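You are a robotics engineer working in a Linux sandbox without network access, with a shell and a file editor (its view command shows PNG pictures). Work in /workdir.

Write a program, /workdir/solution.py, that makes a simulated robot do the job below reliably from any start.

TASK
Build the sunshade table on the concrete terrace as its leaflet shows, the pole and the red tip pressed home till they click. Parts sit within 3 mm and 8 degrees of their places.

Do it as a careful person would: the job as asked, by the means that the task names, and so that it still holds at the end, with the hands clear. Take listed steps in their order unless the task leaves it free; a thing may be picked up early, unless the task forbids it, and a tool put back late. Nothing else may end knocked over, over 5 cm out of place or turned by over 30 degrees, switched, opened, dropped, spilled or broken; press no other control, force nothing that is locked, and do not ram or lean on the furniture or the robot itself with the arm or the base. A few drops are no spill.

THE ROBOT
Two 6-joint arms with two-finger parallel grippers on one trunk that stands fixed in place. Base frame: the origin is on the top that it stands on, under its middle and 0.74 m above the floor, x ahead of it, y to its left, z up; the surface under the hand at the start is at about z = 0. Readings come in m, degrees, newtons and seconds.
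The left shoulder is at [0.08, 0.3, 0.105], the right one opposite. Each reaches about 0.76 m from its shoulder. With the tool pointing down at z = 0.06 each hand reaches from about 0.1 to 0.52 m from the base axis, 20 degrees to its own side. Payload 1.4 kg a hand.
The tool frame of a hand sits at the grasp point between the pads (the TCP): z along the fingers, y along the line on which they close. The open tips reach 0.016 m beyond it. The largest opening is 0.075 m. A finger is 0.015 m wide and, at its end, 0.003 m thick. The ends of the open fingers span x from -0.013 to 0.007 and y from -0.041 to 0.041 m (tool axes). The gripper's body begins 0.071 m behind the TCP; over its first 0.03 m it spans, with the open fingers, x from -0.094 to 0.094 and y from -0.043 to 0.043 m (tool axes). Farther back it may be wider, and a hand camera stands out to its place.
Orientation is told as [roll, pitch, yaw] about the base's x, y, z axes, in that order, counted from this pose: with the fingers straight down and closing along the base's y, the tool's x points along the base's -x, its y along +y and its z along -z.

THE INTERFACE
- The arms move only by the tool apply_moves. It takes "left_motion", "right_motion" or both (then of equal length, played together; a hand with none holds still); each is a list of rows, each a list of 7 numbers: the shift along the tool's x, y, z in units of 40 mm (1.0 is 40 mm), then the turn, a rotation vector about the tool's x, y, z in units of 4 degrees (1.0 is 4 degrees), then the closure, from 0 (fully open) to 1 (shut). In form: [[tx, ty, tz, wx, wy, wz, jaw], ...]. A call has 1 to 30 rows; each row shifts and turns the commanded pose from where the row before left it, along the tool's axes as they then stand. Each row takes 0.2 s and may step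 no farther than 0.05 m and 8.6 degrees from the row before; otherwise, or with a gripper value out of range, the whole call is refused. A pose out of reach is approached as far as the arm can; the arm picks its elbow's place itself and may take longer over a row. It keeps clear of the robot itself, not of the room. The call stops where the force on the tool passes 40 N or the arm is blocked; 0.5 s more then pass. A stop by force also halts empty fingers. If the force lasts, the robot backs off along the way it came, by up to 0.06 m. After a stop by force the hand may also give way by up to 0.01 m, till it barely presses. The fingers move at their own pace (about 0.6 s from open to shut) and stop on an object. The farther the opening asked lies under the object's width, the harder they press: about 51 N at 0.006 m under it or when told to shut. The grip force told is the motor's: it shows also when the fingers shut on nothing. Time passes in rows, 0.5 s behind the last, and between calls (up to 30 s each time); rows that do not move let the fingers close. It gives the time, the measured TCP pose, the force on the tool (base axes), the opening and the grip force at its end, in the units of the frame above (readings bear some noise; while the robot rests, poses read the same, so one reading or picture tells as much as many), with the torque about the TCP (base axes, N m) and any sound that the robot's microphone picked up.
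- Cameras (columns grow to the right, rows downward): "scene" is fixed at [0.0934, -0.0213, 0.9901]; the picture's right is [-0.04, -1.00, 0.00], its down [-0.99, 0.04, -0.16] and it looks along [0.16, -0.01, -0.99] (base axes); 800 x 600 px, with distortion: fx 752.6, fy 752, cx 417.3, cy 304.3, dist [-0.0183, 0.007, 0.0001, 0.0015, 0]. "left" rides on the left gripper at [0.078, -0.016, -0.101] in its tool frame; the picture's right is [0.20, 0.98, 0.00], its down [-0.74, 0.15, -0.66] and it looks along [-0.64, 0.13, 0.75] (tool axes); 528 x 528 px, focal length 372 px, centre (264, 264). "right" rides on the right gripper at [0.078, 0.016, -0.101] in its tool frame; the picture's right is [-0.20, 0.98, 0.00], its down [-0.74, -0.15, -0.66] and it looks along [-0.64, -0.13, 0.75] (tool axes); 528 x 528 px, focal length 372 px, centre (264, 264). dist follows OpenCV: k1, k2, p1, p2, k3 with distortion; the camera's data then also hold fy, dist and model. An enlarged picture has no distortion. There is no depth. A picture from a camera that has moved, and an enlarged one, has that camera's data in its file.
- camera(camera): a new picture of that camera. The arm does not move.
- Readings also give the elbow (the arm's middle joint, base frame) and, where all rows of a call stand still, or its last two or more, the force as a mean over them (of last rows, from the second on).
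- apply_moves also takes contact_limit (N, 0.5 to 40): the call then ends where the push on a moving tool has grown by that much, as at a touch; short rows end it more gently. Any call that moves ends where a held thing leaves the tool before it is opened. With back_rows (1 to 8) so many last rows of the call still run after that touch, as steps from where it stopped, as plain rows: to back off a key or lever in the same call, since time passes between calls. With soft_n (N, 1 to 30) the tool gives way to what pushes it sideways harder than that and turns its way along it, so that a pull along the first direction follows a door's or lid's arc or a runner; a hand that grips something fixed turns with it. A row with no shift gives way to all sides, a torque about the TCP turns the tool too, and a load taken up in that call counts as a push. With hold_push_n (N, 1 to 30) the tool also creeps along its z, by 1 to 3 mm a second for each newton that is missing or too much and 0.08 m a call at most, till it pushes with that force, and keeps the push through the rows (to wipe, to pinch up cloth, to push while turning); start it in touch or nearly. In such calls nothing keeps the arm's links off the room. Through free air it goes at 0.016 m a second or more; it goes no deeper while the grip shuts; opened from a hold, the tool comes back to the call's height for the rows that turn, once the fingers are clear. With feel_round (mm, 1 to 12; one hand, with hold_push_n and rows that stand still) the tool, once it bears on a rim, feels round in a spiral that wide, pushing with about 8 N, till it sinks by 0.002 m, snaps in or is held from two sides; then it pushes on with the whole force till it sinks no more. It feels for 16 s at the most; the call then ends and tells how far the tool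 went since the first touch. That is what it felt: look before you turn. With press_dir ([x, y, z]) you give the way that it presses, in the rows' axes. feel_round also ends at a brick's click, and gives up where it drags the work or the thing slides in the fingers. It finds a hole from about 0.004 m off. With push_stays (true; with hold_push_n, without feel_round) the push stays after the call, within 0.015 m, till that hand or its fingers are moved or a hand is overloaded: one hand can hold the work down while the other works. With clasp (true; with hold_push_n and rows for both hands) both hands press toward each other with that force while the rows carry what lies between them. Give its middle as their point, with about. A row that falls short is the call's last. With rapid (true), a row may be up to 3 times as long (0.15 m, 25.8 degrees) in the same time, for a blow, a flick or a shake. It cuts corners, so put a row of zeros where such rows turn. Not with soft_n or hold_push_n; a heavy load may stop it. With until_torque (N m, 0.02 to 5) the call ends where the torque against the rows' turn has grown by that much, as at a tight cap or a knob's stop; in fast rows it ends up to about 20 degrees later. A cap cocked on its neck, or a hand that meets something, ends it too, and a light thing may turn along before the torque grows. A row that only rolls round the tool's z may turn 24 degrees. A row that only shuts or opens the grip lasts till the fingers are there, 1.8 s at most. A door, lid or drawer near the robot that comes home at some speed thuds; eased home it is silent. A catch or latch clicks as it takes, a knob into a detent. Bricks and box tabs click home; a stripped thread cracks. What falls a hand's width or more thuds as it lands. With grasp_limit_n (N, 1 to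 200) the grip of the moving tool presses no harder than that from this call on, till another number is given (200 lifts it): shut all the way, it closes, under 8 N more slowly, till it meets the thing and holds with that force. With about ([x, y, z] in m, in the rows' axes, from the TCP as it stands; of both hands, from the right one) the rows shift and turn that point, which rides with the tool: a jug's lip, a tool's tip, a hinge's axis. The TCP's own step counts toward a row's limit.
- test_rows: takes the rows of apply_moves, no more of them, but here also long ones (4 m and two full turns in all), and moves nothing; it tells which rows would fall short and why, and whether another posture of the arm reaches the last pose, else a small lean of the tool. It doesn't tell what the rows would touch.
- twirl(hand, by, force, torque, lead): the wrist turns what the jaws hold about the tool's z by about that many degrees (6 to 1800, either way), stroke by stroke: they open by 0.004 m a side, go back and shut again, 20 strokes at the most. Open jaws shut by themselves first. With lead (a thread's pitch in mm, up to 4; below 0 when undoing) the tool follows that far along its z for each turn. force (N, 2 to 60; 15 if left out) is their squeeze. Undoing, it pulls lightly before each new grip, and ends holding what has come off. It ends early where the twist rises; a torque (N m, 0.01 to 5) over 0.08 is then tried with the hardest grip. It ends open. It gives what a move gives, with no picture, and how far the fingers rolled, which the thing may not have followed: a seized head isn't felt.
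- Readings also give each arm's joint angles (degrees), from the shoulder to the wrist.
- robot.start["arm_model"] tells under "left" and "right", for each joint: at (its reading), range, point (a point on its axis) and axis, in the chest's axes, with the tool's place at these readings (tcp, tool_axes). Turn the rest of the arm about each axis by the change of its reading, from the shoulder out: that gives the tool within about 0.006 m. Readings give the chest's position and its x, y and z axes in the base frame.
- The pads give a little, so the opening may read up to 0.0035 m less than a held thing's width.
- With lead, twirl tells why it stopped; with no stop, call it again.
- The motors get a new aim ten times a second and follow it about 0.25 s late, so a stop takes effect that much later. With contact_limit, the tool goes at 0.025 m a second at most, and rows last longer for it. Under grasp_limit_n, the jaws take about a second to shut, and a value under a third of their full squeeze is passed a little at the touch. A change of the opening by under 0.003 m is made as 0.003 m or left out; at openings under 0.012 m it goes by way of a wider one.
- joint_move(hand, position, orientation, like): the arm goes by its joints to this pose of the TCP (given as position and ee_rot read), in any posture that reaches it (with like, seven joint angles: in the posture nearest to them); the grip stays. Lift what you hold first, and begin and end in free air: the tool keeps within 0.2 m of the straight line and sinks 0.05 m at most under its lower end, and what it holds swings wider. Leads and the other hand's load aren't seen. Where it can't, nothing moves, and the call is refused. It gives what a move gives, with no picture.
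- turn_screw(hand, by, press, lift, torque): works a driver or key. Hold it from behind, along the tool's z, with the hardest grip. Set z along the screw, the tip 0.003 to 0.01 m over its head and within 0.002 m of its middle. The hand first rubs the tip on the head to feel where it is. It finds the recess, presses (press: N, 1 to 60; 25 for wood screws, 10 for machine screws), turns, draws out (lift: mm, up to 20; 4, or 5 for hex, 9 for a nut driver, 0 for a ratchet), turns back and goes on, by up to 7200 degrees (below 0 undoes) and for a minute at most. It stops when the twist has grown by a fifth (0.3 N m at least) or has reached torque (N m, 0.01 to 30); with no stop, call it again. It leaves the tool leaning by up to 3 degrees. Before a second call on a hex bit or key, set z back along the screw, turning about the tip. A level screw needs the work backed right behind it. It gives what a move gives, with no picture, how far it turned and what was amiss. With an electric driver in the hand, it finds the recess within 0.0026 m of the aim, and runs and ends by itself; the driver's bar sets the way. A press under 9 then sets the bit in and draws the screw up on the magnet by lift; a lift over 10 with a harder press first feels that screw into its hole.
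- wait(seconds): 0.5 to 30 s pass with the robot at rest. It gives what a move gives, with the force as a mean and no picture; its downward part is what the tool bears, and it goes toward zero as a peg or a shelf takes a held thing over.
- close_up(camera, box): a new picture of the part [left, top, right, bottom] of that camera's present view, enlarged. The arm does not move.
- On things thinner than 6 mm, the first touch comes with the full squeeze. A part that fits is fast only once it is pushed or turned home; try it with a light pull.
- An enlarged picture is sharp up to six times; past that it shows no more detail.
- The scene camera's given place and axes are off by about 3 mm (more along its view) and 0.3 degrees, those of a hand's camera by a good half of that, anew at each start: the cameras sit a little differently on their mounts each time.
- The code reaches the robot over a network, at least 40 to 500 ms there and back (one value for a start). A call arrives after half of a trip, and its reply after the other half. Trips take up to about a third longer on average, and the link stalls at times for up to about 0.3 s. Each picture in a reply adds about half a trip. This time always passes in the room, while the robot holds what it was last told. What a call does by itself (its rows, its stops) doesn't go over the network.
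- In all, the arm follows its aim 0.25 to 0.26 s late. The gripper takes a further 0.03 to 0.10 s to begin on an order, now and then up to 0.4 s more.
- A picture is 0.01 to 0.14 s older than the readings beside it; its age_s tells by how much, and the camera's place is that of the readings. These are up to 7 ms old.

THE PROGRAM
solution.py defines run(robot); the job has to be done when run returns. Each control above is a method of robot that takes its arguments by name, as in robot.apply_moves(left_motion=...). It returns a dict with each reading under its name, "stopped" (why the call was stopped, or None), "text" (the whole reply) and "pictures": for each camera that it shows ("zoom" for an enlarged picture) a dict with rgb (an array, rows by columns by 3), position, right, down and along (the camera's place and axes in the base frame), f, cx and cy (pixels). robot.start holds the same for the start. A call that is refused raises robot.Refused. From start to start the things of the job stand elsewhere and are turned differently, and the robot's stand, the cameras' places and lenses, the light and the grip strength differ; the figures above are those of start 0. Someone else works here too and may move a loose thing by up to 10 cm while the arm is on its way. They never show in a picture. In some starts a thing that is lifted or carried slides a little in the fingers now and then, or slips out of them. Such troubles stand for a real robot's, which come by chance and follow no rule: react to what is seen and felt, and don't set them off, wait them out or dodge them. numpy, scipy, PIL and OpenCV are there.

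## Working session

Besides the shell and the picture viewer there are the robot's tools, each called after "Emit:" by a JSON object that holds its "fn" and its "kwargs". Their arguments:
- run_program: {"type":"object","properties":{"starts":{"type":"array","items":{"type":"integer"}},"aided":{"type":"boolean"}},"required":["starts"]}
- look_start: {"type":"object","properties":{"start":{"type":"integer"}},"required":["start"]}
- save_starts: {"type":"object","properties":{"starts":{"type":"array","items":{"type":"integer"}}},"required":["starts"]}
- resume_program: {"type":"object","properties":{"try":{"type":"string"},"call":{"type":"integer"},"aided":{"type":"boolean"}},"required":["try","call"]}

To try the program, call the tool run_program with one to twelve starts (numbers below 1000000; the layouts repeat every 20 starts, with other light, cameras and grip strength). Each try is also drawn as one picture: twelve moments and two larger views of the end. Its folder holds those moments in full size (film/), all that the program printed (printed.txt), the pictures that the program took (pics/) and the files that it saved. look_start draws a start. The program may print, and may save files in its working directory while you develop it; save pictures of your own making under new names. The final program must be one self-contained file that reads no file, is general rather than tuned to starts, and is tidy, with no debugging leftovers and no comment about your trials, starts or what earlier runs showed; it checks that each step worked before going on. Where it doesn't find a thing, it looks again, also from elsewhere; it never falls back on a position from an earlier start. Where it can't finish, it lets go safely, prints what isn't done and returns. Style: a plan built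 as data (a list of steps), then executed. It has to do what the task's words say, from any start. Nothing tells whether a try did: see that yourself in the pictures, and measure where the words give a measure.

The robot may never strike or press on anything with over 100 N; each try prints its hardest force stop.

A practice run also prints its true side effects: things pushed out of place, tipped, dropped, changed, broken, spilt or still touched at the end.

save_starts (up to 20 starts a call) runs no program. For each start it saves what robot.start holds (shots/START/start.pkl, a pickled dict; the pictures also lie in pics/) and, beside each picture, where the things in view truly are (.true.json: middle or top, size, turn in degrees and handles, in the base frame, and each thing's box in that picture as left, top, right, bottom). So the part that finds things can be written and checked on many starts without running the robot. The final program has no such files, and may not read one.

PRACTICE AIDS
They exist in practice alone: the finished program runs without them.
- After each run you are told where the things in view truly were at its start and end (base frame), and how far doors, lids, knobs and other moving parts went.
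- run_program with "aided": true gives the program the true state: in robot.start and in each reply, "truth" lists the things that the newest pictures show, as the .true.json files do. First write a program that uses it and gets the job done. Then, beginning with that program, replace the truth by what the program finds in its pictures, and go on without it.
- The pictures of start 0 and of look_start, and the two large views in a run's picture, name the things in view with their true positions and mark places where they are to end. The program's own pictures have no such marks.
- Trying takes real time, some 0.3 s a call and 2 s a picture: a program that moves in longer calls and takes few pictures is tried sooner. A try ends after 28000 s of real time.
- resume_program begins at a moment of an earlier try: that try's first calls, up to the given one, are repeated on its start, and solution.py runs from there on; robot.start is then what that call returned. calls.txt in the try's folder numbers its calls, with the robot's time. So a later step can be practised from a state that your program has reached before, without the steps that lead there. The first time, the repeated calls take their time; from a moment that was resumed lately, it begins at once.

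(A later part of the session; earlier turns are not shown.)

Emit:
{"fn": "run_program", "kwargs": {"starts": [30,31,33,34,35,36,37,38,39,21,25], "aided": true}}

```text
start 30: the program ran to its end; ended at 2249 s after 1193 calls; force stops 0; side effects: none; picture: runs/024_start30/film.png
truly, at the start (base frame, m): toy stool middle [0.247, -0.13, 0.025], turned -108.0 degrees; toy stool middle [0.595, -0.262, 0.025], turned 160.0 degrees; short paper sleeve middle [0.248, 0.211, 0.015], turned 132.0 degrees; round table top middle [0.29, 0.035, 0.015], turned -45.0 degrees; long paper sleeve middle [0.144, 0.01, 0.031], turned -9.0 degrees; large canopy middle [0.514, -0.189, 0.027], turned -45.0 degrees; small canopy middle [0.511, -0.385, 0.018], turned -12.0 degrees; bamboo pole middle [0.228, 0.104, 0.084], turned 135.0 degrees; sunshade tip middle [0.313, -0.183, 0.013], turned 53.0 degrees; concrete terrace middle [0.361, -0.106, 0.015], turned -45.0 degrees; sunshade work board middle [0.368, -0.099, 0.012], turned -45.0 degrees; sunshade table leaflet middle [0.552, 0.069, 0.133], turned -43.0 degrees
truly, at the end (base frame, m): toy stool middle [0.325, -0.072, 0.029], turned -123.0 degrees; toy stool middle [0.393, -0.14, 0.029], turned -176.0 degrees; short paper sleeve middle [0.36, -0.105, 0.039], turned 91.0 degrees; round table top middle [0.36, -0.106, 0.058], turned 86.0 degrees; large canopy middle [0.361, -0.107, 0.109], turned -45.0 degrees; small canopy middle [0.36, -0.105, 0.132], turned 34.0 degrees; sunshade tip middle [0.359, -0.106, 0.158], turned -166.0 degrees; concrete terrace middle [0.359, -0.106, 0.015], turned -45.0 degrees; sunshade work board middle [0.367, -0.099, 0.012], turned -45.0 degrees
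small canopy onto the pole: the small canopy is no longer where it was
red tip onto the pole: the red tip has not found its way in
red tip onto the pole: the right arm was stopped: stopped in row 12 (right hand): the held thing left the tool; the commanded pose is now the measured one
The sunshade table is built.

start 31: the program ran to its end; ended at 1737 s after 1017 calls; force stops 0; side effects: none; picture: runs/024_start31/film.png
truly, at the start (base frame, m): toy stool middle [0.373, -0.262, 0.025], turned -80.0 degrees; toy stool middle [0.183, 0.056, 0.013], turned 65.0 degrees; short paper sleeve middle [0.252, 0.273, 0.021], turned 135.0 degrees; round table top middle [0.38, 0.17, 0.015], turned -90.0 degrees; long paper sleeve middle [0.277, -0.092, 0.031], turned -154.0 degrees; large canopy middle [0.412, -0.151, 0.027], turned 171.0 degrees; small canopy middle [0.208, -0.174, 0.018], turned -102.0 degrees; bamboo pole middle [0.383, 0.257, 0.084], turned 92.0 degrees; sunshade tip middle [0.373, 0.303, 0.013], turned -112.0 degrees; tower staircase middle [0.275, -0.5, 0.035], turned -90.0 degrees; water chute middle [0.438, -0.567, 0.048], turned -90.0 degrees; wooden parts holder middle [0.41, -0.575, 0.044], turned -90.0 degrees; beaded lane line middle [0.375, -0.575, 0.023], turned -90.0 degrees; sunshade work board middle [0.34, 0.02, 0.012], turned -90.0 degrees; concrete terrace middle [0.33, 0.02, 0.015], turned -90.0 degrees; slide tower middle [0.275, -0.58, 0.041], turned -90.0 degrees
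truly, at the end (base frame, m): toy stool middle [0.33, 0.067, 0.029], turned -50.0 degrees; short paper sleeve middle [0.33, 0.02, 0.039], turned 117.0 degrees; round table top middle [0.33, 0.019, 0.058], turned -110.0 degrees; large canopy middle [0.328, 0.019, 0.109], turned -170.0 degrees; small canopy middle [0.331, 0.018, 0.132], turned -52.0 degrees; bamboo pole middle [0.331, 0.019, 0.084], turned 32.0 degrees; sunshade tip middle [0.331, 0.019, 0.158], turned 61.0 degrees; tower staircase middle [0.275, -0.5, 0.035], turned -90.0 degrees; slide tower middle [0.275, -0.58, 0.041], turned -90.0 degrees; beaded lane line middle [0.375, -0.575, 0.023], turned -90.0 degrees; striped lifebuoy middle [0.225, -0.645, 0.007], turned -90.0 degrees; wooden parts holder middle [0.41, -0.575, 0.044], turned -90.0 degrees; water chute middle [0.438, -0.567, 0.048], turned -90.0 degrees
stool into the right well: the left arm was stopped: stopped in row 30 (left hand): the held thing left the tool; the commanded pose is now the measured one
The sunshade table is built.

start 33: the program ran to its end; ended at 1107 s after 742 calls; force stops 0; side effects: none; picture: runs/024_start33/film.png
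truly, at the start (base frame, m): toy stool middle [0.315, 0.025, 0.025], turned -2.0 degrees; toy stool middle [0.234, -0.032, 0.025], turned -88.0 degrees; short paper sleeve middle [0.45, 0.146, 0.021], turned -100.0 degrees; round table top middle [0.38, 0.07, 0.015], turned -90.0 degrees; long paper sleeve middle [0.253, 0.201, 0.031], turned -31.0 degrees; large canopy middle [0.414, -0.232, 0.027], turned -1.0 degrees; small canopy middle [0.347, -0.366, 0.02], turned -78.0 degrees; bamboo pole middle [0.385, 0.162, 0.084], turned 90.0 degrees; sunshade tip middle [0.367, 0.254, 0.007], turned 79.0 degrees; sunshade table leaflet middle [0.595, -0.166, 0.133], turned -91.0 degrees; concrete terrace middle [0.33, -0.08, 0.015], turned -90.0 degrees; sunshade work board middle [0.34, -0.08, 0.012], turned -90.0 degrees; tower staircase middle [0.275, -0.6, 0.035], turned -90.0 degrees; water chute middle [0.438, -0.667, 0.048], turned -90.0 degrees; wooden parts holder middle [0.41, -0.675, 0.044], turned -90.0 degrees; beaded lane line middle [0.375, -0.675, 0.023], turned -90.0 degrees
truly, at the end (base frame, m): toy stool middle [0.33, -0.128, 0.029], turned 47.0 degrees; toy stool middle [0.33, -0.031, 0.029], turned -58.0 degrees; large canopy middle [0.332, -0.078, 0.109], turned 29.0 degrees; small canopy middle [0.331, -0.079, 0.132], turned -10.0 degrees; sunshade tip middle [0.33, -0.08, 0.158], turned 60.0 degrees; tower staircase middle [0.275, -0.6, 0.035], turned -90.0 degrees; water chute middle [0.438, -0.667, 0.048], turned -90.0 degrees; slide tower middle [0.275, -0.68, 0.041], turned -90.0 degrees
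The sunshade table is built.

start 34: the program ran to its end; ended at 1325 s after 829 calls; force stops 0; side effects: none; picture: runs/024_start34/film.png
truly, at the start (base frame, m): toy stool middle [0.223, -0.081, 0.025], turned 119.0 degrees; toy stool middle [0.206, -0.191, 0.019], turned -17.0 degrees; short paper sleeve middle [0.227, 0.052, 0.021], turned 45.0 degrees; round table top middle [0.38, 0.07, 0.015], turned -90.0 degrees; long paper sleeve middle [0.236, 0.232, 0.025], turned -7.0 degrees; large canopy middle [0.381, -0.277, 0.027], turned -132.0 degrees; small canopy middle [0.236, -0.356, 0.02], turned -169.0 degrees; bamboo pole middle [0.385, 0.162, 0.084], turned 90.0 degrees; sunshade tip middle [0.316, 0.115, 0.013], turned 67.0 degrees; concrete terrace middle [0.33, -0.08, 0.015], turned -90.0 degrees; sunshade work board middle [0.34, -0.08, 0.012], turned -90.0 degrees; sunshade table leaflet middle [0.606, -0.099, 0.133], turned -89.0 degrees; tower staircase middle [0.275, -0.6, 0.035], turned -90.0 degrees; water chute middle [0.438, -0.667, 0.048], turned -90.0 degrees; wooden parts holder middle [0.41, -0.675, 0.044], turned -90.0 degrees; beaded lane line middle [0.375, -0.675, 0.023], turned -90.0 degrees
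truly, at the end (base frame, m): toy stool middle [0.331, -0.031, 0.029], turned 109.0 degrees; short paper sleeve middle [0.33, -0.079, 0.039], turned 19.0 degrees; round table top middle [0.331, -0.079, 0.058], turned -108.0 degrees; large canopy middle [0.331, -0.081, 0.109], turned -90.0 degrees; small canopy middle [0.331, -0.08, 0.132], turned -50.0 degrees; bamboo pole middle [0.331, -0.08, 0.084], turned 20.0 degrees; sunshade tip middle [0.331, -0.08, 0.158], turned 166.0 degrees; slide tower middle [0.275, -0.68, 0.041], turned -90.0 degrees; beaded lane line middle [0.375, -0.675, 0.023], turned -90.0 degrees; water chute middle [0.438, -0.667, 0.048], turned -90.0 degrees; wooden parts holder middle [0.41, -0.675, 0.044], turned -90.0 degrees; striped lifebuoy middle [0.225, -0.745, 0.007], turned -90.0 degrees
The sunshade table is built.

start 35: the program ran to its end; ended at 2109 s after 1096 calls; force stops 0; side effects: none; picture: runs/024_start35/film.png
truly, at the start (base frame, m): toy stool middle [0.226, -0.08, 0.025], turned 117.0 degrees; toy stool middle [0.192, 0.019, 0.013], turned 66.0 degrees; short paper sleeve middle [0.432, 0.265, 0.021], turned 28.0 degrees; round table top middle [0.38, 0.12, 0.015], turned -90.0 degrees; long paper sleeve middle [0.26, 0.264, 0.031], turned -29.0 degrees; large canopy middle [0.38, -0.197, 0.027], turned -90.0 degrees; small canopy middle [0.239, -0.322, 0.019], turned -82.0 degrees; bamboo pole middle [0.385, 0.212, 0.084], turned 90.0 degrees; sunshade tip middle [0.221, 0.162, 0.013], turned -57.0 degrees; concrete terrace middle [0.33, -0.03, 0.015], turned -90.0 degrees; tower staircase middle [0.275, -0.55, 0.035], turned -90.0 degrees; sunshade work board middle [0.34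, -0.03, 0.012], turned -90.0 degrees; water chute middle [0.438, -0.617, 0.048], turned -90.0 degrees; sunshade table leaflet middle [0.61, 0.039, 0.133], turned -92.0 degrees; wooden parts holder middle [0.41, -0.625, 0.044], turned -90.0 degrees; beaded lane line middle [0.375, -0.625, 0.023], turned -90.0 degrees
truly, at the end (base frame, m): toy stool middle [0.33, 0.018, 0.029], turned 148.0 degrees; toy stool middle [0.33, -0.079, 0.029], turned -149.0 degrees; short paper sleeve middle [0.331, -0.03, 0.039], turned -3.0 degrees; round table top middle [0.331, -0.03, 0.058], turned 42.0 degrees; large canopy middle [0.332, -0.032, 0.109], turned -49.0 degrees; small canopy middle [0.331, -0.03, 0.132], turned 30.0 degrees; sunshade tip middle [0.33, -0.03, 0.158], turned 124.0 degrees
table top onto the pole: the round table top and its seat are not seen from two sides
table top onto the pole: the round table top and its seat are not seen from two sides
table top onto the pole: the left arm was stopped: stopped in row 9 (left hand): the held thing left the tool; the commanded pose is now the measured one
red tip onto the pole: the left arm was stopped: stopped in row 15 (left hand): the held thing left the tool; the commanded pose is now the measured one
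red tip onto the pole: the red tip is no longer where it was
The sunshade table is built.

start 36: the program ran to its end; ended at 1275 s after 777 calls; force stops 0; side effects: none; picture: runs/024_start36/film.png
truly, at the start (base frame, m): toy stool middle [0.232, -0.072, 0.025], turned -118.0 degrees; toy stool middle [0.265, -0.17, 0.025], turned -90.0 degrees; short paper sleeve middle [0.264, 0.205, 0.021], turned -32.0 degrees; round table top middle [0.38, 0.17, 0.015], turned -90.0 degrees; long paper sleeve middle [0.311, 0.242, 0.031], turned -108.0 degrees; large canopy middle [0.389, -0.167, 0.027], turned 76.0 degrees; small canopy middle [0.237, -0.277, 0.018], turned 27.0 degrees; bamboo pole middle [0.385, 0.262, 0.084], turned 90.0 degrees; sunshade tip middle [0.362, 0.341, 0.007], turned 115.0 degrees; tower staircase middle [0.275, -0.5, 0.035], turned -90.0 degrees; water chute middle [0.438, -0.567, 0.048], turned -90.0 degrees; wooden parts holder middle [0.41, -0.575, 0.044], turned -90.0 degrees; sunshade table leaflet middle [0.593, -0.083, 0.133], turned -88.0 degrees; beaded lane line middle [0.375, -0.575, 0.023], turned -90.0 degrees; sunshade work board middle [0.34, 0.02, 0.012], turned -90.0 degrees; concrete terrace middle [0.33, 0.02, 0.015], turned -90.0 degrees
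truly, at the end (base frame, m): toy stool middle [0.329, 0.068, 0.029], turned -88.0 degrees; toy stool middle [0.33, -0.028, 0.029], turned -80.0 degrees; short paper sleeve middle [0.329, 0.02, 0.039], turned -62.0 degrees; round table top middle [0.329, 0.02, 0.058], turned -107.0 degrees; large canopy middle [0.329, 0.022, 0.109], turned 110.0 degrees; small canopy middle [0.328, 0.02, 0.132], turned 150.0 degrees; sunshade tip middle [0.33, 0.02, 0.158], turned 55.0 degrees; tower staircase middle [0.275, -0.5, 0.035], turned -90.0 degrees; slide tower middle [0.275, -0.58, 0.041], turned -90.0 degrees; beaded lane line middle [0.375, -0.575, 0.023], turned -90.0 degrees; striped lifebuoy middle [0.225, -0.645, 0.007], turned -90.0 degrees; wooden parts holder middle [0.41, -0.575, 0.044], turned -90.0 degrees; water chute middle [0.438, -0.567, 0.048], turned -90.0 degrees
red tip onto the pole: the left arm was stopped: stopped in row 21 (left hand): the held thing left the tool; the commanded pose is now the measured one
The sunshade table is built.

start 37: the program ran to its end; ended at 1579 s after 942 calls; force stops 0; side effects: none; picture: runs/024_start37/film.png
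truly, at the start (base frame, m): toy stool middle [0.133, 0.013, 0.013], turned -92.0 degrees; toy stool middle [0.18, -0.09, 0.025], turned 86.0 degrees; short paper sleeve middle [0.185, 0.09, 0.021], turned 74.0 degrees; round table top middle [0.33, 0.12, 0.015], turned -90.0 degrees; long paper sleeve middle [0.185, 0.16, 0.031], turned 149.0 degrees; large canopy middle [0.33, -0.197, 0.027], turned -90.0 degrees; small canopy middle [0.157, -0.244, 0.018], turned -2.0 degrees; bamboo pole middle [0.335, 0.212, 0.084], turned 90.0 degrees; sunshade tip middle [0.159, 0.24, 0.008], turned -162.0 degrees; concrete terrace middle [0.28, -0.03, 0.015], turned -90.0 degrees; sunshade work board middle [0.29, -0.03, 0.012], turned -90.0 degrees; sunshade table leaflet middle [0.541, 0.003, 0.133], turned -89.0 degrees; water chute middle [0.388, -0.617, 0.048], turned -90.0 degrees; wooden parts holder middle [0.36, -0.625, 0.044], turned -90.0 degrees; beaded lane line middle [0.325, -0.625, 0.023], turned -90.0 degrees
truly, at the end (base frame, m): toy stool middle [0.28, -0.077, 0.029], turned -23.0 degrees; toy stool middle [0.28, 0.018, 0.029], turned 86.0 degrees; short paper sleeve middle [0.28, -0.03, 0.039], turned 54.0 degrees; long paper sleeve middle [0.281, -0.029, 0.087], turned 118.0 degrees; large canopy middle [0.282, -0.031, 0.109], turned -50.0 degrees; small canopy middle [0.281, -0.028, 0.132], turned 70.0 degrees; sunshade tip middle [0.28, -0.029, 0.158], turned -131.0 degrees; striped lifebuoy middle [0.175, -0.695, 0.007], turned -90.0 degrees
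red tip onto the pole: no grasp reaches the red tip
red tip onto the pole: the red tip is no longer where it was
The sunshade table is built.

start 38: the program ran to its end; ended at 1552 s after 899 calls; force stops 0; side effects: none; picture: runs/024_start38/film.png
truly, at the start (base frame, m): toy stool middle [0.228, -0.204, 0.025], turned 116.0 degrees; toy stool middle [0.198, -0.101, 0.013], turned -93.0 degrees; short paper sleeve middle [0.325, 0.041, 0.021], turned 178.0 degrees; round table top middle [0.38, 0.07, 0.015], turned -90.0 degrees; long paper sleeve middle [0.258, 0.206, 0.031], turned 97.0 degrees; large canopy middle [0.38, -0.247, 0.027], turned -90.0 degrees; small canopy middle [0.221, -0.339, 0.02], turned 155.0 degrees; bamboo pole middle [0.385, 0.162, 0.084], turned 90.0 degrees; sunshade tip middle [0.335, 0.128, 0.013], turned -155.0 degrees; concrete terrace middle [0.33, -0.08, 0.015], turned -90.0 degrees; sunshade work board middle [0.34, -0.08, 0.012], turned -90.0 degrees; sunshade table leaflet middle [0.592, -0.049, 0.133], turned -87.0 degrees; tower staircase middle [0.275, -0.6, 0.035], turned -90.0 degrees; water chute middle [0.438, -0.667, 0.048], turned -90.0 degrees; wooden parts holder middle [0.41, -0.675, 0.044], turned -90.0 degrees; beaded lane line middle [0.375, -0.675, 0.023], turned -90.0 degrees
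truly, at the end (base frame, m): toy stool middle [0.331, -0.031, 0.029], turned 86.0 degrees; toy stool middle [0.331, -0.127, 0.029], turned 42.0 degrees; short paper sleeve middle [0.331, -0.08, 0.039], turned 158.0 degrees; round table top middle [0.33, -0.079, 0.058], turned 138.0 degrees; long paper sleeve middle [0.331, -0.08, 0.087], turned 63.0 degrees; large canopy middle [0.332, -0.081, 0.109], turned -50.0 degrees; small canopy middle [0.331, -0.081, 0.132], turned -90.0 degrees; bamboo pole middle [0.331, -0.079, 0.084], turned 22.0 degrees; sunshade tip middle [0.331, -0.079, 0.158], turned 171.0 degrees; tower staircase middle [0.275, -0.6, 0.035], turned -90.0 degrees; slide tower middle [0.275, -0.68, 0.041], turned -90.0 degrees; beaded lane line middle [0.375, -0.675, 0.023], turned -90.0 degrees; wooden parts holder middle [0.41, -0.675, 0.044], turned -90.0 degrees; water chute middle [0.438, -0.667, 0.048], turned -90.0 degrees; striped lifebuoy middle [0.225, -0.745, 0.007], turned -90.0 degrees; concrete terrace middle [0.331, -0.079, 0.015], turned -90.0 degrees
red tip onto the pole: the red tip has not found its way in
The sunshade table is built.

start 39: the program ran to its end; ended at 1578 s after 872 calls; force stops 0; side effects: none; picture: runs/024_start39/film.png
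truly, at the start (base frame, m): toy stool middle [0.193, -0.211, 0.013], turned -67.0 degrees; toy stool middle [0.187, -0.346, 0.013], turned 101.0 degrees; short paper sleeve middle [0.44, 0.15, 0.021], turned 160.0 degrees; round table top middle [0.38, 0.07, 0.015], turned -90.0 degrees; long paper sleeve middle [0.207, 0.229, 0.025], turned 179.0 degrees; large canopy middle [0.38, -0.247, 0.027], turned -90.0 degrees; small canopy middle [0.319, -0.375, 0.02], turned 82.0 degrees; bamboo pole middle [0.385, 0.162, 0.084], turned 90.0 degrees; sunshade tip middle [0.209, 0.025, 0.007], turned 74.0 degrees; concrete terrace middle [0.33, -0.08, 0.015], turned -90.0 degrees; sunshade work board middle [0.34, -0.08, 0.012], turned -90.0 degrees; sunshade table leaflet middle [0.597, 0.031, 0.133], turned -94.0 degrees; wooden parts holder middle [0.41, -0.675, 0.044], turned -90.0 degrees; beaded lane line middle [0.375, -0.675, 0.023], turned -90.0 degrees
truly, at the end (base frame, m): toy stool middle [0.33, -0.032, 0.029], turned -158.0 degrees; toy stool middle [0.33, -0.128, 0.029], turned 21.0 degrees; short paper sleeve middle [0.33, -0.081, 0.039], turned 118.0 degrees; round table top middle [0.33, -0.08, 0.058], turned -103.0 degrees; large canopy middle [0.332, -0.082, 0.109], turned -50.0 degrees; small canopy middle [0.33, -0.08, 0.132], turned 150.0 degrees; sunshade tip middle [0.33, -0.08, 0.158], turned -106.0 degrees
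red tip onto the pole: the red tip is no longer where it was
The sunshade table is built.

start 21: the program ran to its end; ended at 1337 s after 839 calls; force stops 0; side effects: none; picture: runs/024_start21/film.png
truly, at the start (base frame, m): toy stool middle [0.234, 0.091, 0.025], turned 58.0 degrees; toy stool middle [0.19, -0.069, 0.013], turned 83.0 degrees; short paper sleeve middle [0.249, 0.015, 0.021], turned 46.0 degrees; round table top middle [0.38, 0.12, 0.015], turned -90.0 degrees; long paper sleeve middle [0.255, 0.137, 0.031], turned -4.0 degrees; large canopy middle [0.38, -0.197, 0.027], turned -90.0 degrees; small canopy middle [0.378, -0.329, 0.02], turned -156.0 degrees; bamboo pole middle [0.385, 0.212, 0.084], turned 90.0 degrees; sunshade tip middle [0.241, 0.229, 0.013], turned -140.0 degrees; sunshade table leaflet middle [0.601, -0.122, 0.133], turned -93.0 degrees; concrete terrace middle [0.33, -0.03, 0.015], turned -90.0 degrees; tower staircase middle [0.275, -0.55, 0.035], turned -90.0 degrees; sunshade work board middle [0.34, -0.03, 0.012], turned -90.0 degrees; water chute middle [0.438, -0.617, 0.048], turned -90.0 degrees; wooden parts holder middle [0.41, -0.625, 0.044], turned -90.0 degrees; beaded lane line middle [0.375, -0.625, 0.023], turned -90.0 degrees
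truly, at the end (base frame, m): toy stool middle [0.33, 0.018, 0.029], turned 148.0 degrees; toy stool middle [0.33, -0.078, 0.029], turned -134.0 degrees; short paper sleeve middle [0.33, -0.03, 0.039], turned 18.0 degrees; long paper sleeve middle [0.331, -0.03, 0.087], turned -26.0 degrees; large canopy middle [0.332, -0.031, 0.109], turned -54.0 degrees; small canopy middle [0.331, -0.031, 0.132], turned -90.0 degrees; sunshade tip middle [0.33, -0.03, 0.158], turned 177.0 degrees; tower staircase middle [0.275, -0.55, 0.035], turned -90.0 degrees; slide tower middle [0.275, -0.63, 0.041], turned -90.0 degrees; water chute middle [0.438, -0.617, 0.048], turned -90.0 degrees; beaded lane line middle [0.375, -0.625, 0.023], turned -90.0 degrees; wooden parts holder middle [0.41, -0.625, 0.044], turned -90.0 degrees
table top onto the pole: the left arm was stopped: stopped in row 24 (left hand): the held thing left the tool; the commanded pose is now the measured one
The sunshade table is built.

start 25: the program ran to its end; ended at 1435 s after 860 calls; force stops 0; side effects: none; picture: runs/024_start25/film.png
truly, at the start (base frame, m): toy stool middle [0.185, -0.221, 0.013], turned 77.0 degrees; toy stool middle [0.222, -0.31, 0.013], turned 0.0 degrees; short paper sleeve middle [0.231, 0.118, 0.021], turned -158.0 degrees; round table top middle [0.38, 0.17, 0.015], turned -90.0 degrees; long paper sleeve middle [0.212, 0.073, 0.025], turned 123.0 degrees; large canopy middle [0.38, -0.147, 0.027], turned -90.0 degrees; small canopy middle [0.295, -0.236, 0.02], turned -90.0 degrees; bamboo pole middle [0.385, 0.262, 0.084], turned 90.0 degrees; sunshade tip middle [0.237, -0.041, 0.013], turned -140.0 degrees; tower staircase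 middle [0.275, -0.5, 0.035], turned -90.0 degrees; water chute middle [0.438, -0.567, 0.048], turned -90.0 degrees; wooden parts holder middle [0.41, -0.575, 0.044], turned -90.0 degrees; sunshade work board middle [0.34, 0.02, 0.012], turned -90.0 degrees; beaded lane line middle [0.375, -0.575, 0.023], turned -90.0 degrees; concrete terrace middle [0.33, 0.02, 0.015], turned -90.0 degrees; sunshade table leaflet middle [0.591, 0.049, 0.133], turned -85.0 degrees
truly, at the end (base frame, m): toy stool middle [0.33, -0.029, 0.029], turned -124.0 degrees; toy stool middle [0.33, 0.067, 0.029], turned 135.0 degrees; round table top middle [0.329, 0.019, 0.058], turned -109.0 degrees; long paper sleeve middle [0.33, 0.019, 0.087], turned 106.0 degrees; large canopy middle [0.331, 0.018, 0.109], turned -51.0 degrees; small canopy middle [0.33, 0.018, 0.132], turned -50.0 degrees; sunshade tip middle [0.33, 0.019, 0.158], turned 79.0 degrees; tower staircase middle [0.275, -0.5, 0.035], turned -90.0 degrees; slide tower middle [0.275, -0.58, 0.041], turned -90.0 degrees; beaded lane line middle [0.375, -0.575, 0.023], turned -90.0 degrees; striped lifebuoy middle [0.225, -0.645, 0.007], turned -90.0 degrees; wooden parts holder middle [0.41, -0.575, 0.044], turned -90.0 degrees; water chute middle [0.438, -0.567, 0.048], turned -90.0 degrees
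short sleeve onto the pole: the short blue sleeve is no longer where it was
short sleeve onto the pole: the short blue sleeve is no longer where it was
The sunshade table is built.
```

```bash
cd /workdir; cat dev/mv.py dev/jump.py; for s in 30 31 35 36 21 37 39 25 38; do echo "#### $s"; grep -n -B7 "TROUBLE" runs/024_start$s/log.txt | grep -v "support" | cut -c1-230; done
```

```text
"""mv.py RUN name...: calls at which things truly moved"""
import sys;sys.path.insert(0,'dev')
from replay import *
import numpy as np
rp=Replay(sys.argv[1]);last={}
for i,(n,k,r) in enumerate(rp.calls):
    for t in r.get('truth') or []:
        if t['name'] in sys.argv[2:]:
            v=np.r_[np.array(t['centre'])*1000,t['yaw'],t['tilt']]
            if t['name'] not in last or abs(v-last[t['name']]).max()>2.5:
                print(i+1,n,[x for x in k if 'motion' in x],'t',r.get('t'),t['name'],v,'L',r.get('left_position'),'R',r.get('right_position'));last[t['name']]=v
"""things that moved by over 15 mm between two sightings with no hand near"""
import sys,glob;sys.path.insert(0,'dev')
from replay import *
import numpy as np
np.set_printoptions(precision=0,suppress=True,linewidth=200)
for run in sys.argv[1:]:
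    try: st,calls=load(run)
    except Exception as e: continue
    last={};near={};hands=[]
    for i,(n,k,r) in enumerate(calls):
        if 'left_position' in r: hands=[np.array(r[h+'_position']) for h in ('left','right')]
        for nm,v in last.items():
            if hands and min(np.linalg.norm(h-v) for h in hands)<.075: near[nm]=True
        T=r.get('truth') or []
        for t in T:
            nm=t['name']
            if nm=='toy stool': continue
            v=np.array(t['centre'])
            if nm in last and np.linalg.norm(v-last[nm])>.015 and not near.get(nm) and abs(v[2]-last[nm][2])<.008 and v[2]<.09: print(run[5:],i+1,nm,last[nm]*1e3,(v-last[nm])*1e3,t['tilt'])
            last[nm]=v;near[nm]=bool(hands) and min(np.linalg.norm(h-v) for h in hands)<.075
#### 30
213-[790 281s]   MISSING small canopy
215-[799 285s]   at small canopy [ -88.9 -303.1   21. ] tilt 6.7 err [0.1 1.6 3. ] true tilt 7
216-[800 286s] plan small canopy right 0.8
217-[803 288s]   propped 0.17 for 0.16 tilt 7.6
218-[803 288s]   relook [-9.4  4.   0.4]
220:[803 288s] TROUBLE the small canopy is no longer where it was
--
282-[988 374s]   outcomes [(3, array([0.2, 1.1]))]
283-[988 374s]   line up [-1.7 -1.7 11.3] tilt [0.2 1.1] drift [-0.3 -0.  -0.2] ways [-92.8] [[84, 79], [81, 48]]
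284-[990 376s]   outcomes [(4, array([-0.2,  1.1]))]
285-[990 376s]   line up [-1.6 -1.9 11.3] tilt [-0.2  1.1] drift [-0.3  0.2 -0.2] ways [-92.8 177.9] [[83, 79], [0, 0], [89, 63]]
286-[1039 376s]   entered, left 2.0
288-[1041 377s]   measured [0.2 1.5 7.6] tilt [-1.1 -0.8] turn 0.1
289:[1041 377s] TROUBLE the red tip has not found its way in
290-[1046 377s] ===== red tip onto the pole
291-[1052 387s] terrace [0.3 0.4 0. ] -0.0 deg 1.00 244
292-[1053 387s] TEXT ['heard: thud', 'stopped in row 12 (right hand): the held thing left the tool; the commanded pose is now the measured one'] stopped in row 12 (right hand): the held thing left the tool; the commanded pose is n
293:[1053 387s] TROUBLE the right arm was stopped: stopped in row 12 (right hand): the held thing left the tool; the commanded pose is now the measured one
#### 31
130-[228 125s] plan stool left 2.6
131-[231 125s]   relook [ 1.9 -2.8  0.5]
133-[236 125s]   gripped left width 26.6 of 28.0 left 0.6
135-[240 125s]   in hand [ 0.5 -0.8 -0.9] [-0.9  0.1  1.1] width 26.6
136-[241 142s] TEXT ['heard: thud', 'stopped in row 30 (left hand): the held thing left the tool; the commanded pose is now the measured one'] stopped in row 30 (left hand): the held thing left the tool; the commanded pose is now 
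137:[241 142s] TROUBLE the left arm was stopped: stopped in row 30 (left hand): the held thing left the tool; the commanded pose is now the measured one
#### 35
151-[458 152s]   line up [-1.7 -1.1 10.9] tilt [-0.7  0. ] drift [-0.7 -0.7  0.5] ways [-98.1] [[100, 0], [95, 90]]
152-[461 153s]   outcomes [(4, array([-0.8,  0. ]))]
153-[461 153s]   line up [-0.9  0.4  1.8] tilt [-0.8  0. ] drift [ 0.2  0.8 -8.6] ways [-116.9] [[100, 0], [26, 92], [100, 77]]
154-[464 154s]   outcomes [(4, array([-0.5, -0. ])), (4, array([-0.5, -0.2]))]
155-[464 154s]   line up [-1.9 -1.6 11.4] tilt [-0.5 -0. ] drift [-0.9 -1.3  1. ] ways [-106.9] [[100, 0], [49, 70], [48, 38], [98, 89]]
156-[467 156s]   outcomes [(7, array([-0.7,  0.1])), (7, array([-0.8,  0.1]))]
157-[467 156s]   line up [-1.2 -0.2  2. ] tilt [-0.7  0.1] drift [-0.2  0.1 -8.4] ways [-116.9 -117.2] [[100, 0], [24, 92], [100, 77], [38, 68], [100, 80]]
158:[467 156s] TROUBLE the round table top and its seat are not seen from two sides
--
164-[485 158s]   line up [-1.9 -0.9 11.7] tilt [ 0.1 -0.2] drift [-0.9 -0.9  1. ] ways [-105.2] [[98, 0], [98, 89]]
165-[488 159s]   outcomes [(5, array([ 0.2, -0.1]))]
166-[488 159s]   line up [-1.8 -0.7 11.7] tilt [ 0.2 -0.1] drift [-0.8 -0.6  1. ] ways [-105.2  -94.8] [[98, 0], [98, 89], [98, 90]]
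167-[491 160s]   outcomes [(7, array([0.2, 0. ]))]
168-[491 160s]   line up [-1.9 -1.  11.7] tilt [0.2 0. ] drift [-0.9 -1.   1. ] ways [-105.2  -94.9 -106. ] [[98, 0], [98, 89], [98, 86], [98, 85]]
169-[494 162s]   outcomes [(9, array([0.2, 0.1])), (9, array([0.2, 0. ]))]
170-[494 162s]   line up [-1.8 -0.9 11.7] tilt [0.2 0.1] drift [-0.9 -0.8  1. ] ways [-105.2  -94.9 -106.   -95.2] [[98, 0], [98, 89], [98, 90], [98, 82], [98, 70]]
171:[494 162s] TROUBLE the round table top and its seat are not seen from two sides
--
179-[533 170s]   propped 0.93 for 0.23 tilt 0.9
180-[533 170s]   relook [-13.5  -3.    0.5]
182-[541 170s]   gripped left width 50.9 of 55.6 left 1.0
184-[556 171s]   in hand [-2.1  0.4  0.8] [-0.4  0.1  0. ] width 50.9
185-[557 171s] TEXT ['stopped in row 9 (left hand): the held thing left the tool; the commanded pose is now the measured one'] stopped in row 9 (left hand): the held thing left the tool; the commanded pose is now the measured one
186:[557 171s] TROUBLE the left arm was stopped: stopped in row 9 (left hand): the held thing left the tool; the commanded pose is now the measured one
--
297-[891 275s]   via [320. 140.   6.] [0. 0. 1.] left 17.2, onward 7.8
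298-[894 277s]   relook [-2.6 -0.4 -0.1]
300-[900 277s]   gripped left width 13.0 of 13.6 left -0.9
302-[905 277s]   in hand [-0.2  0.2 -0.2] [-0.1  0.   0.1] width 13.0
303-[906 278s] TEXT ['stopped in row 15 (left hand): the held thing left the tool; the commanded pose is now the measured one'] stopped in row 15 (left hand): the held thing left the tool; the commanded pose is now the measured on
304:[906 278s] TROUBLE the left arm was stopped: stopped in row 15 (left hand): the held thing left the tool; the commanded pose is now the measured one
--
322-[933 308s]   in hand [-0.2  0.1  0.4] [-0.   0.   0.1] width 13.0
323-[952 309s] terrace [0. 0. 0.] -0.0 deg 1.00 265
324-[952 311s] plan red tip left 20.8
325-[952 313s]   via [300. 240.   6.] [0. 0. 1.] left 20.4, onward 9.4
326-[955 326s]   propped 0.13 for 0.07 tilt 90.7
327-[955 326s]   relook [ 0.5  7.2 -0. ]
329:[955 326s] TROUBLE the red tip is no longer where it was
#### 36
223-[661 208s] plan red tip left 18.6
224-[664 224s]   relook [0.4 0.8 0.2]
226-[668 224s]   gripped left width 13.0 of 14.0 left -0.0
228-[674 224s]   in hand [ 0.3  0.3 -0.2] [ 0.1 -0.  -0.1] width 13.0
229-[675 225s] TEXT ['stopped in row 21 (left hand): the held thing left the tool; the commanded pose is now the measured one'] stopped in row 21 (left hand): the held thing left the tool; the commanded pose is now the measured on
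230:[675 225s] TROUBLE the left arm was stopped: stopped in row 21 (left hand): the held thing left the tool; the commanded pose is now the measured one
#### 21
142-[398 121s] plan round table top left 5.0
143-[401 121s]   relook [ 0.3 -0.1 -0.2]
145-[407 121s]   gripped left width 55.1 of 55.6 left -0.1
147-[415 121s]   in hand [ 0.3  0.2 -0.1] [-0. -0. -0.] width 55.1
148-[416 125s] TEXT ['stopped in row 24 (left hand): the held thing left the tool; the commanded pose is now the measured one'] stopped in row 24 (left hand): the held thing left the tool; the commanded pose is now the measured on
149:[416 125s] TROUBLE the left arm was stopped: stopped in row 24 (left hand): the held thing left the tool; the commanded pose is now the measured one
#### 37
224-[735 207s]   review small canopy [-0.   0.4  0.1] turn 0.3
226-[737 207s] terrace [-0.  0.  0.] 0.0 deg 0.98 234
227-[737 209s] plan red tip None inf
228-[737 242s] plan red tip None inf
229-[737 308s] plan red tip None inf
230:[737 456s] TROUBLE no grasp reaches the red tip
--
251-[771 684s]   in hand [-0.1  0.   0.1] [0.  0.1 0.1] width 12.9
252-[790 685s] terrace [ 0. -0.  0.] -0.0 deg 0.98 234
253-[790 687s] plan red tip left 19.5
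254-[790 702s]   via [280. 140.   6.] [0. 0. 1.] left 19.4, onward 8.1
255-[793 706s]   propped 0.23 for 0.20 tilt 91.1
256-[793 706s]   relook [-0.4  4.5 -0. ]
258:[793 706s] TROUBLE the red tip is no longer where it was
#### 39
240-[767 215s]   via [253.3  12.   13. ] [0.6 0.8 0. ] right 30.5, onward 27.6
241-[767 217s]   via [270.3  18.2  13. ] [-1.   0.2  0. ] left 30.4, onward 25.8
242-[767 219s]   via [269.9  23.6  13. ] [-0.9 -0.3  0. ] left 27.5, onward 24.0
243-[767 224s]   via [253.3 172.   13. ] [0.6 0.8 0. ] left 26.6, onward 23.9
244-[772 240s]   propped 0.28 for 0.21 tilt 113.6
245-[772 240s]   relook [-4.8 -0.6  0. ]
247:[772 240s] TROUBLE the red tip is no longer where it was
#### 25
118-[337 119s]   TRUE bamboo pole [ 0.  0. 84.] {'yaw': 80.0, 'tilt': 0} terrace [330.  20.  15.] {'yaw': -90.0, 'tilt': 0}
119-[337 119s] ===== short sleeve onto the pole
120-[342 121s] terrace [ 0.1 -0.2  0. ] 0.0 deg 1.00 420
121-[342 125s] plan short blue sleeve right 6.4
122-[347 126s]   propped 0.67 for 0.00 tilt 31.0
123-[347 126s]   relook [-4.8 -4.4  0.8]
125:[347 126s] TROUBLE the short blue sleeve is no longer where it was
--
127-[352 128s] terrace [ 0. -0.  0.] 0.0 deg 1.00 422
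129-[353 129s]   at short blue sleeve [-98.9  98.3  20.9] tilt 0.1 err [ 0.7  0.9 -0.1] true tilt 0
130-[353 133s] plan short blue sleeve right 7.2
131-[358 135s]   propped 0.46 for 0.00 tilt 12.2
132-[358 135s]   relook [ 0. -0.  0.]
134:[358 135s] TROUBLE the short blue sleeve is no longer where it was
#### 38
253-[803 243s]   outcomes [(3, array([0.6, 0.5]))]
254-[803 243s]   line up [ 0.9 -1.7 10.8] tilt [0.6 0.5] drift [-0.6 -0.8  0.7] ways [145.8] [[48, 78], [87, 77]]
255-[805 245s]   outcomes [(5, array([0.8, 1.2])), (6, array([0.8, 0.2]))]
256-[805 245s]   line up [ 0.6 -1.5 10.3] tilt [0.8 0.2] drift [-0.7 -0.9  0.6] ways [-95.9 145.8  77.5] [[52, 76], [88, 83], [80, 86]]
257-[826 245s]   entered, left 3.2
259-[828 245s]   measured [-0.1  2.2  9.5] tilt [ 0.3 -0.9] turn 0.2
260:[828 245s] TROUBLE the red tip has not found its way in
```

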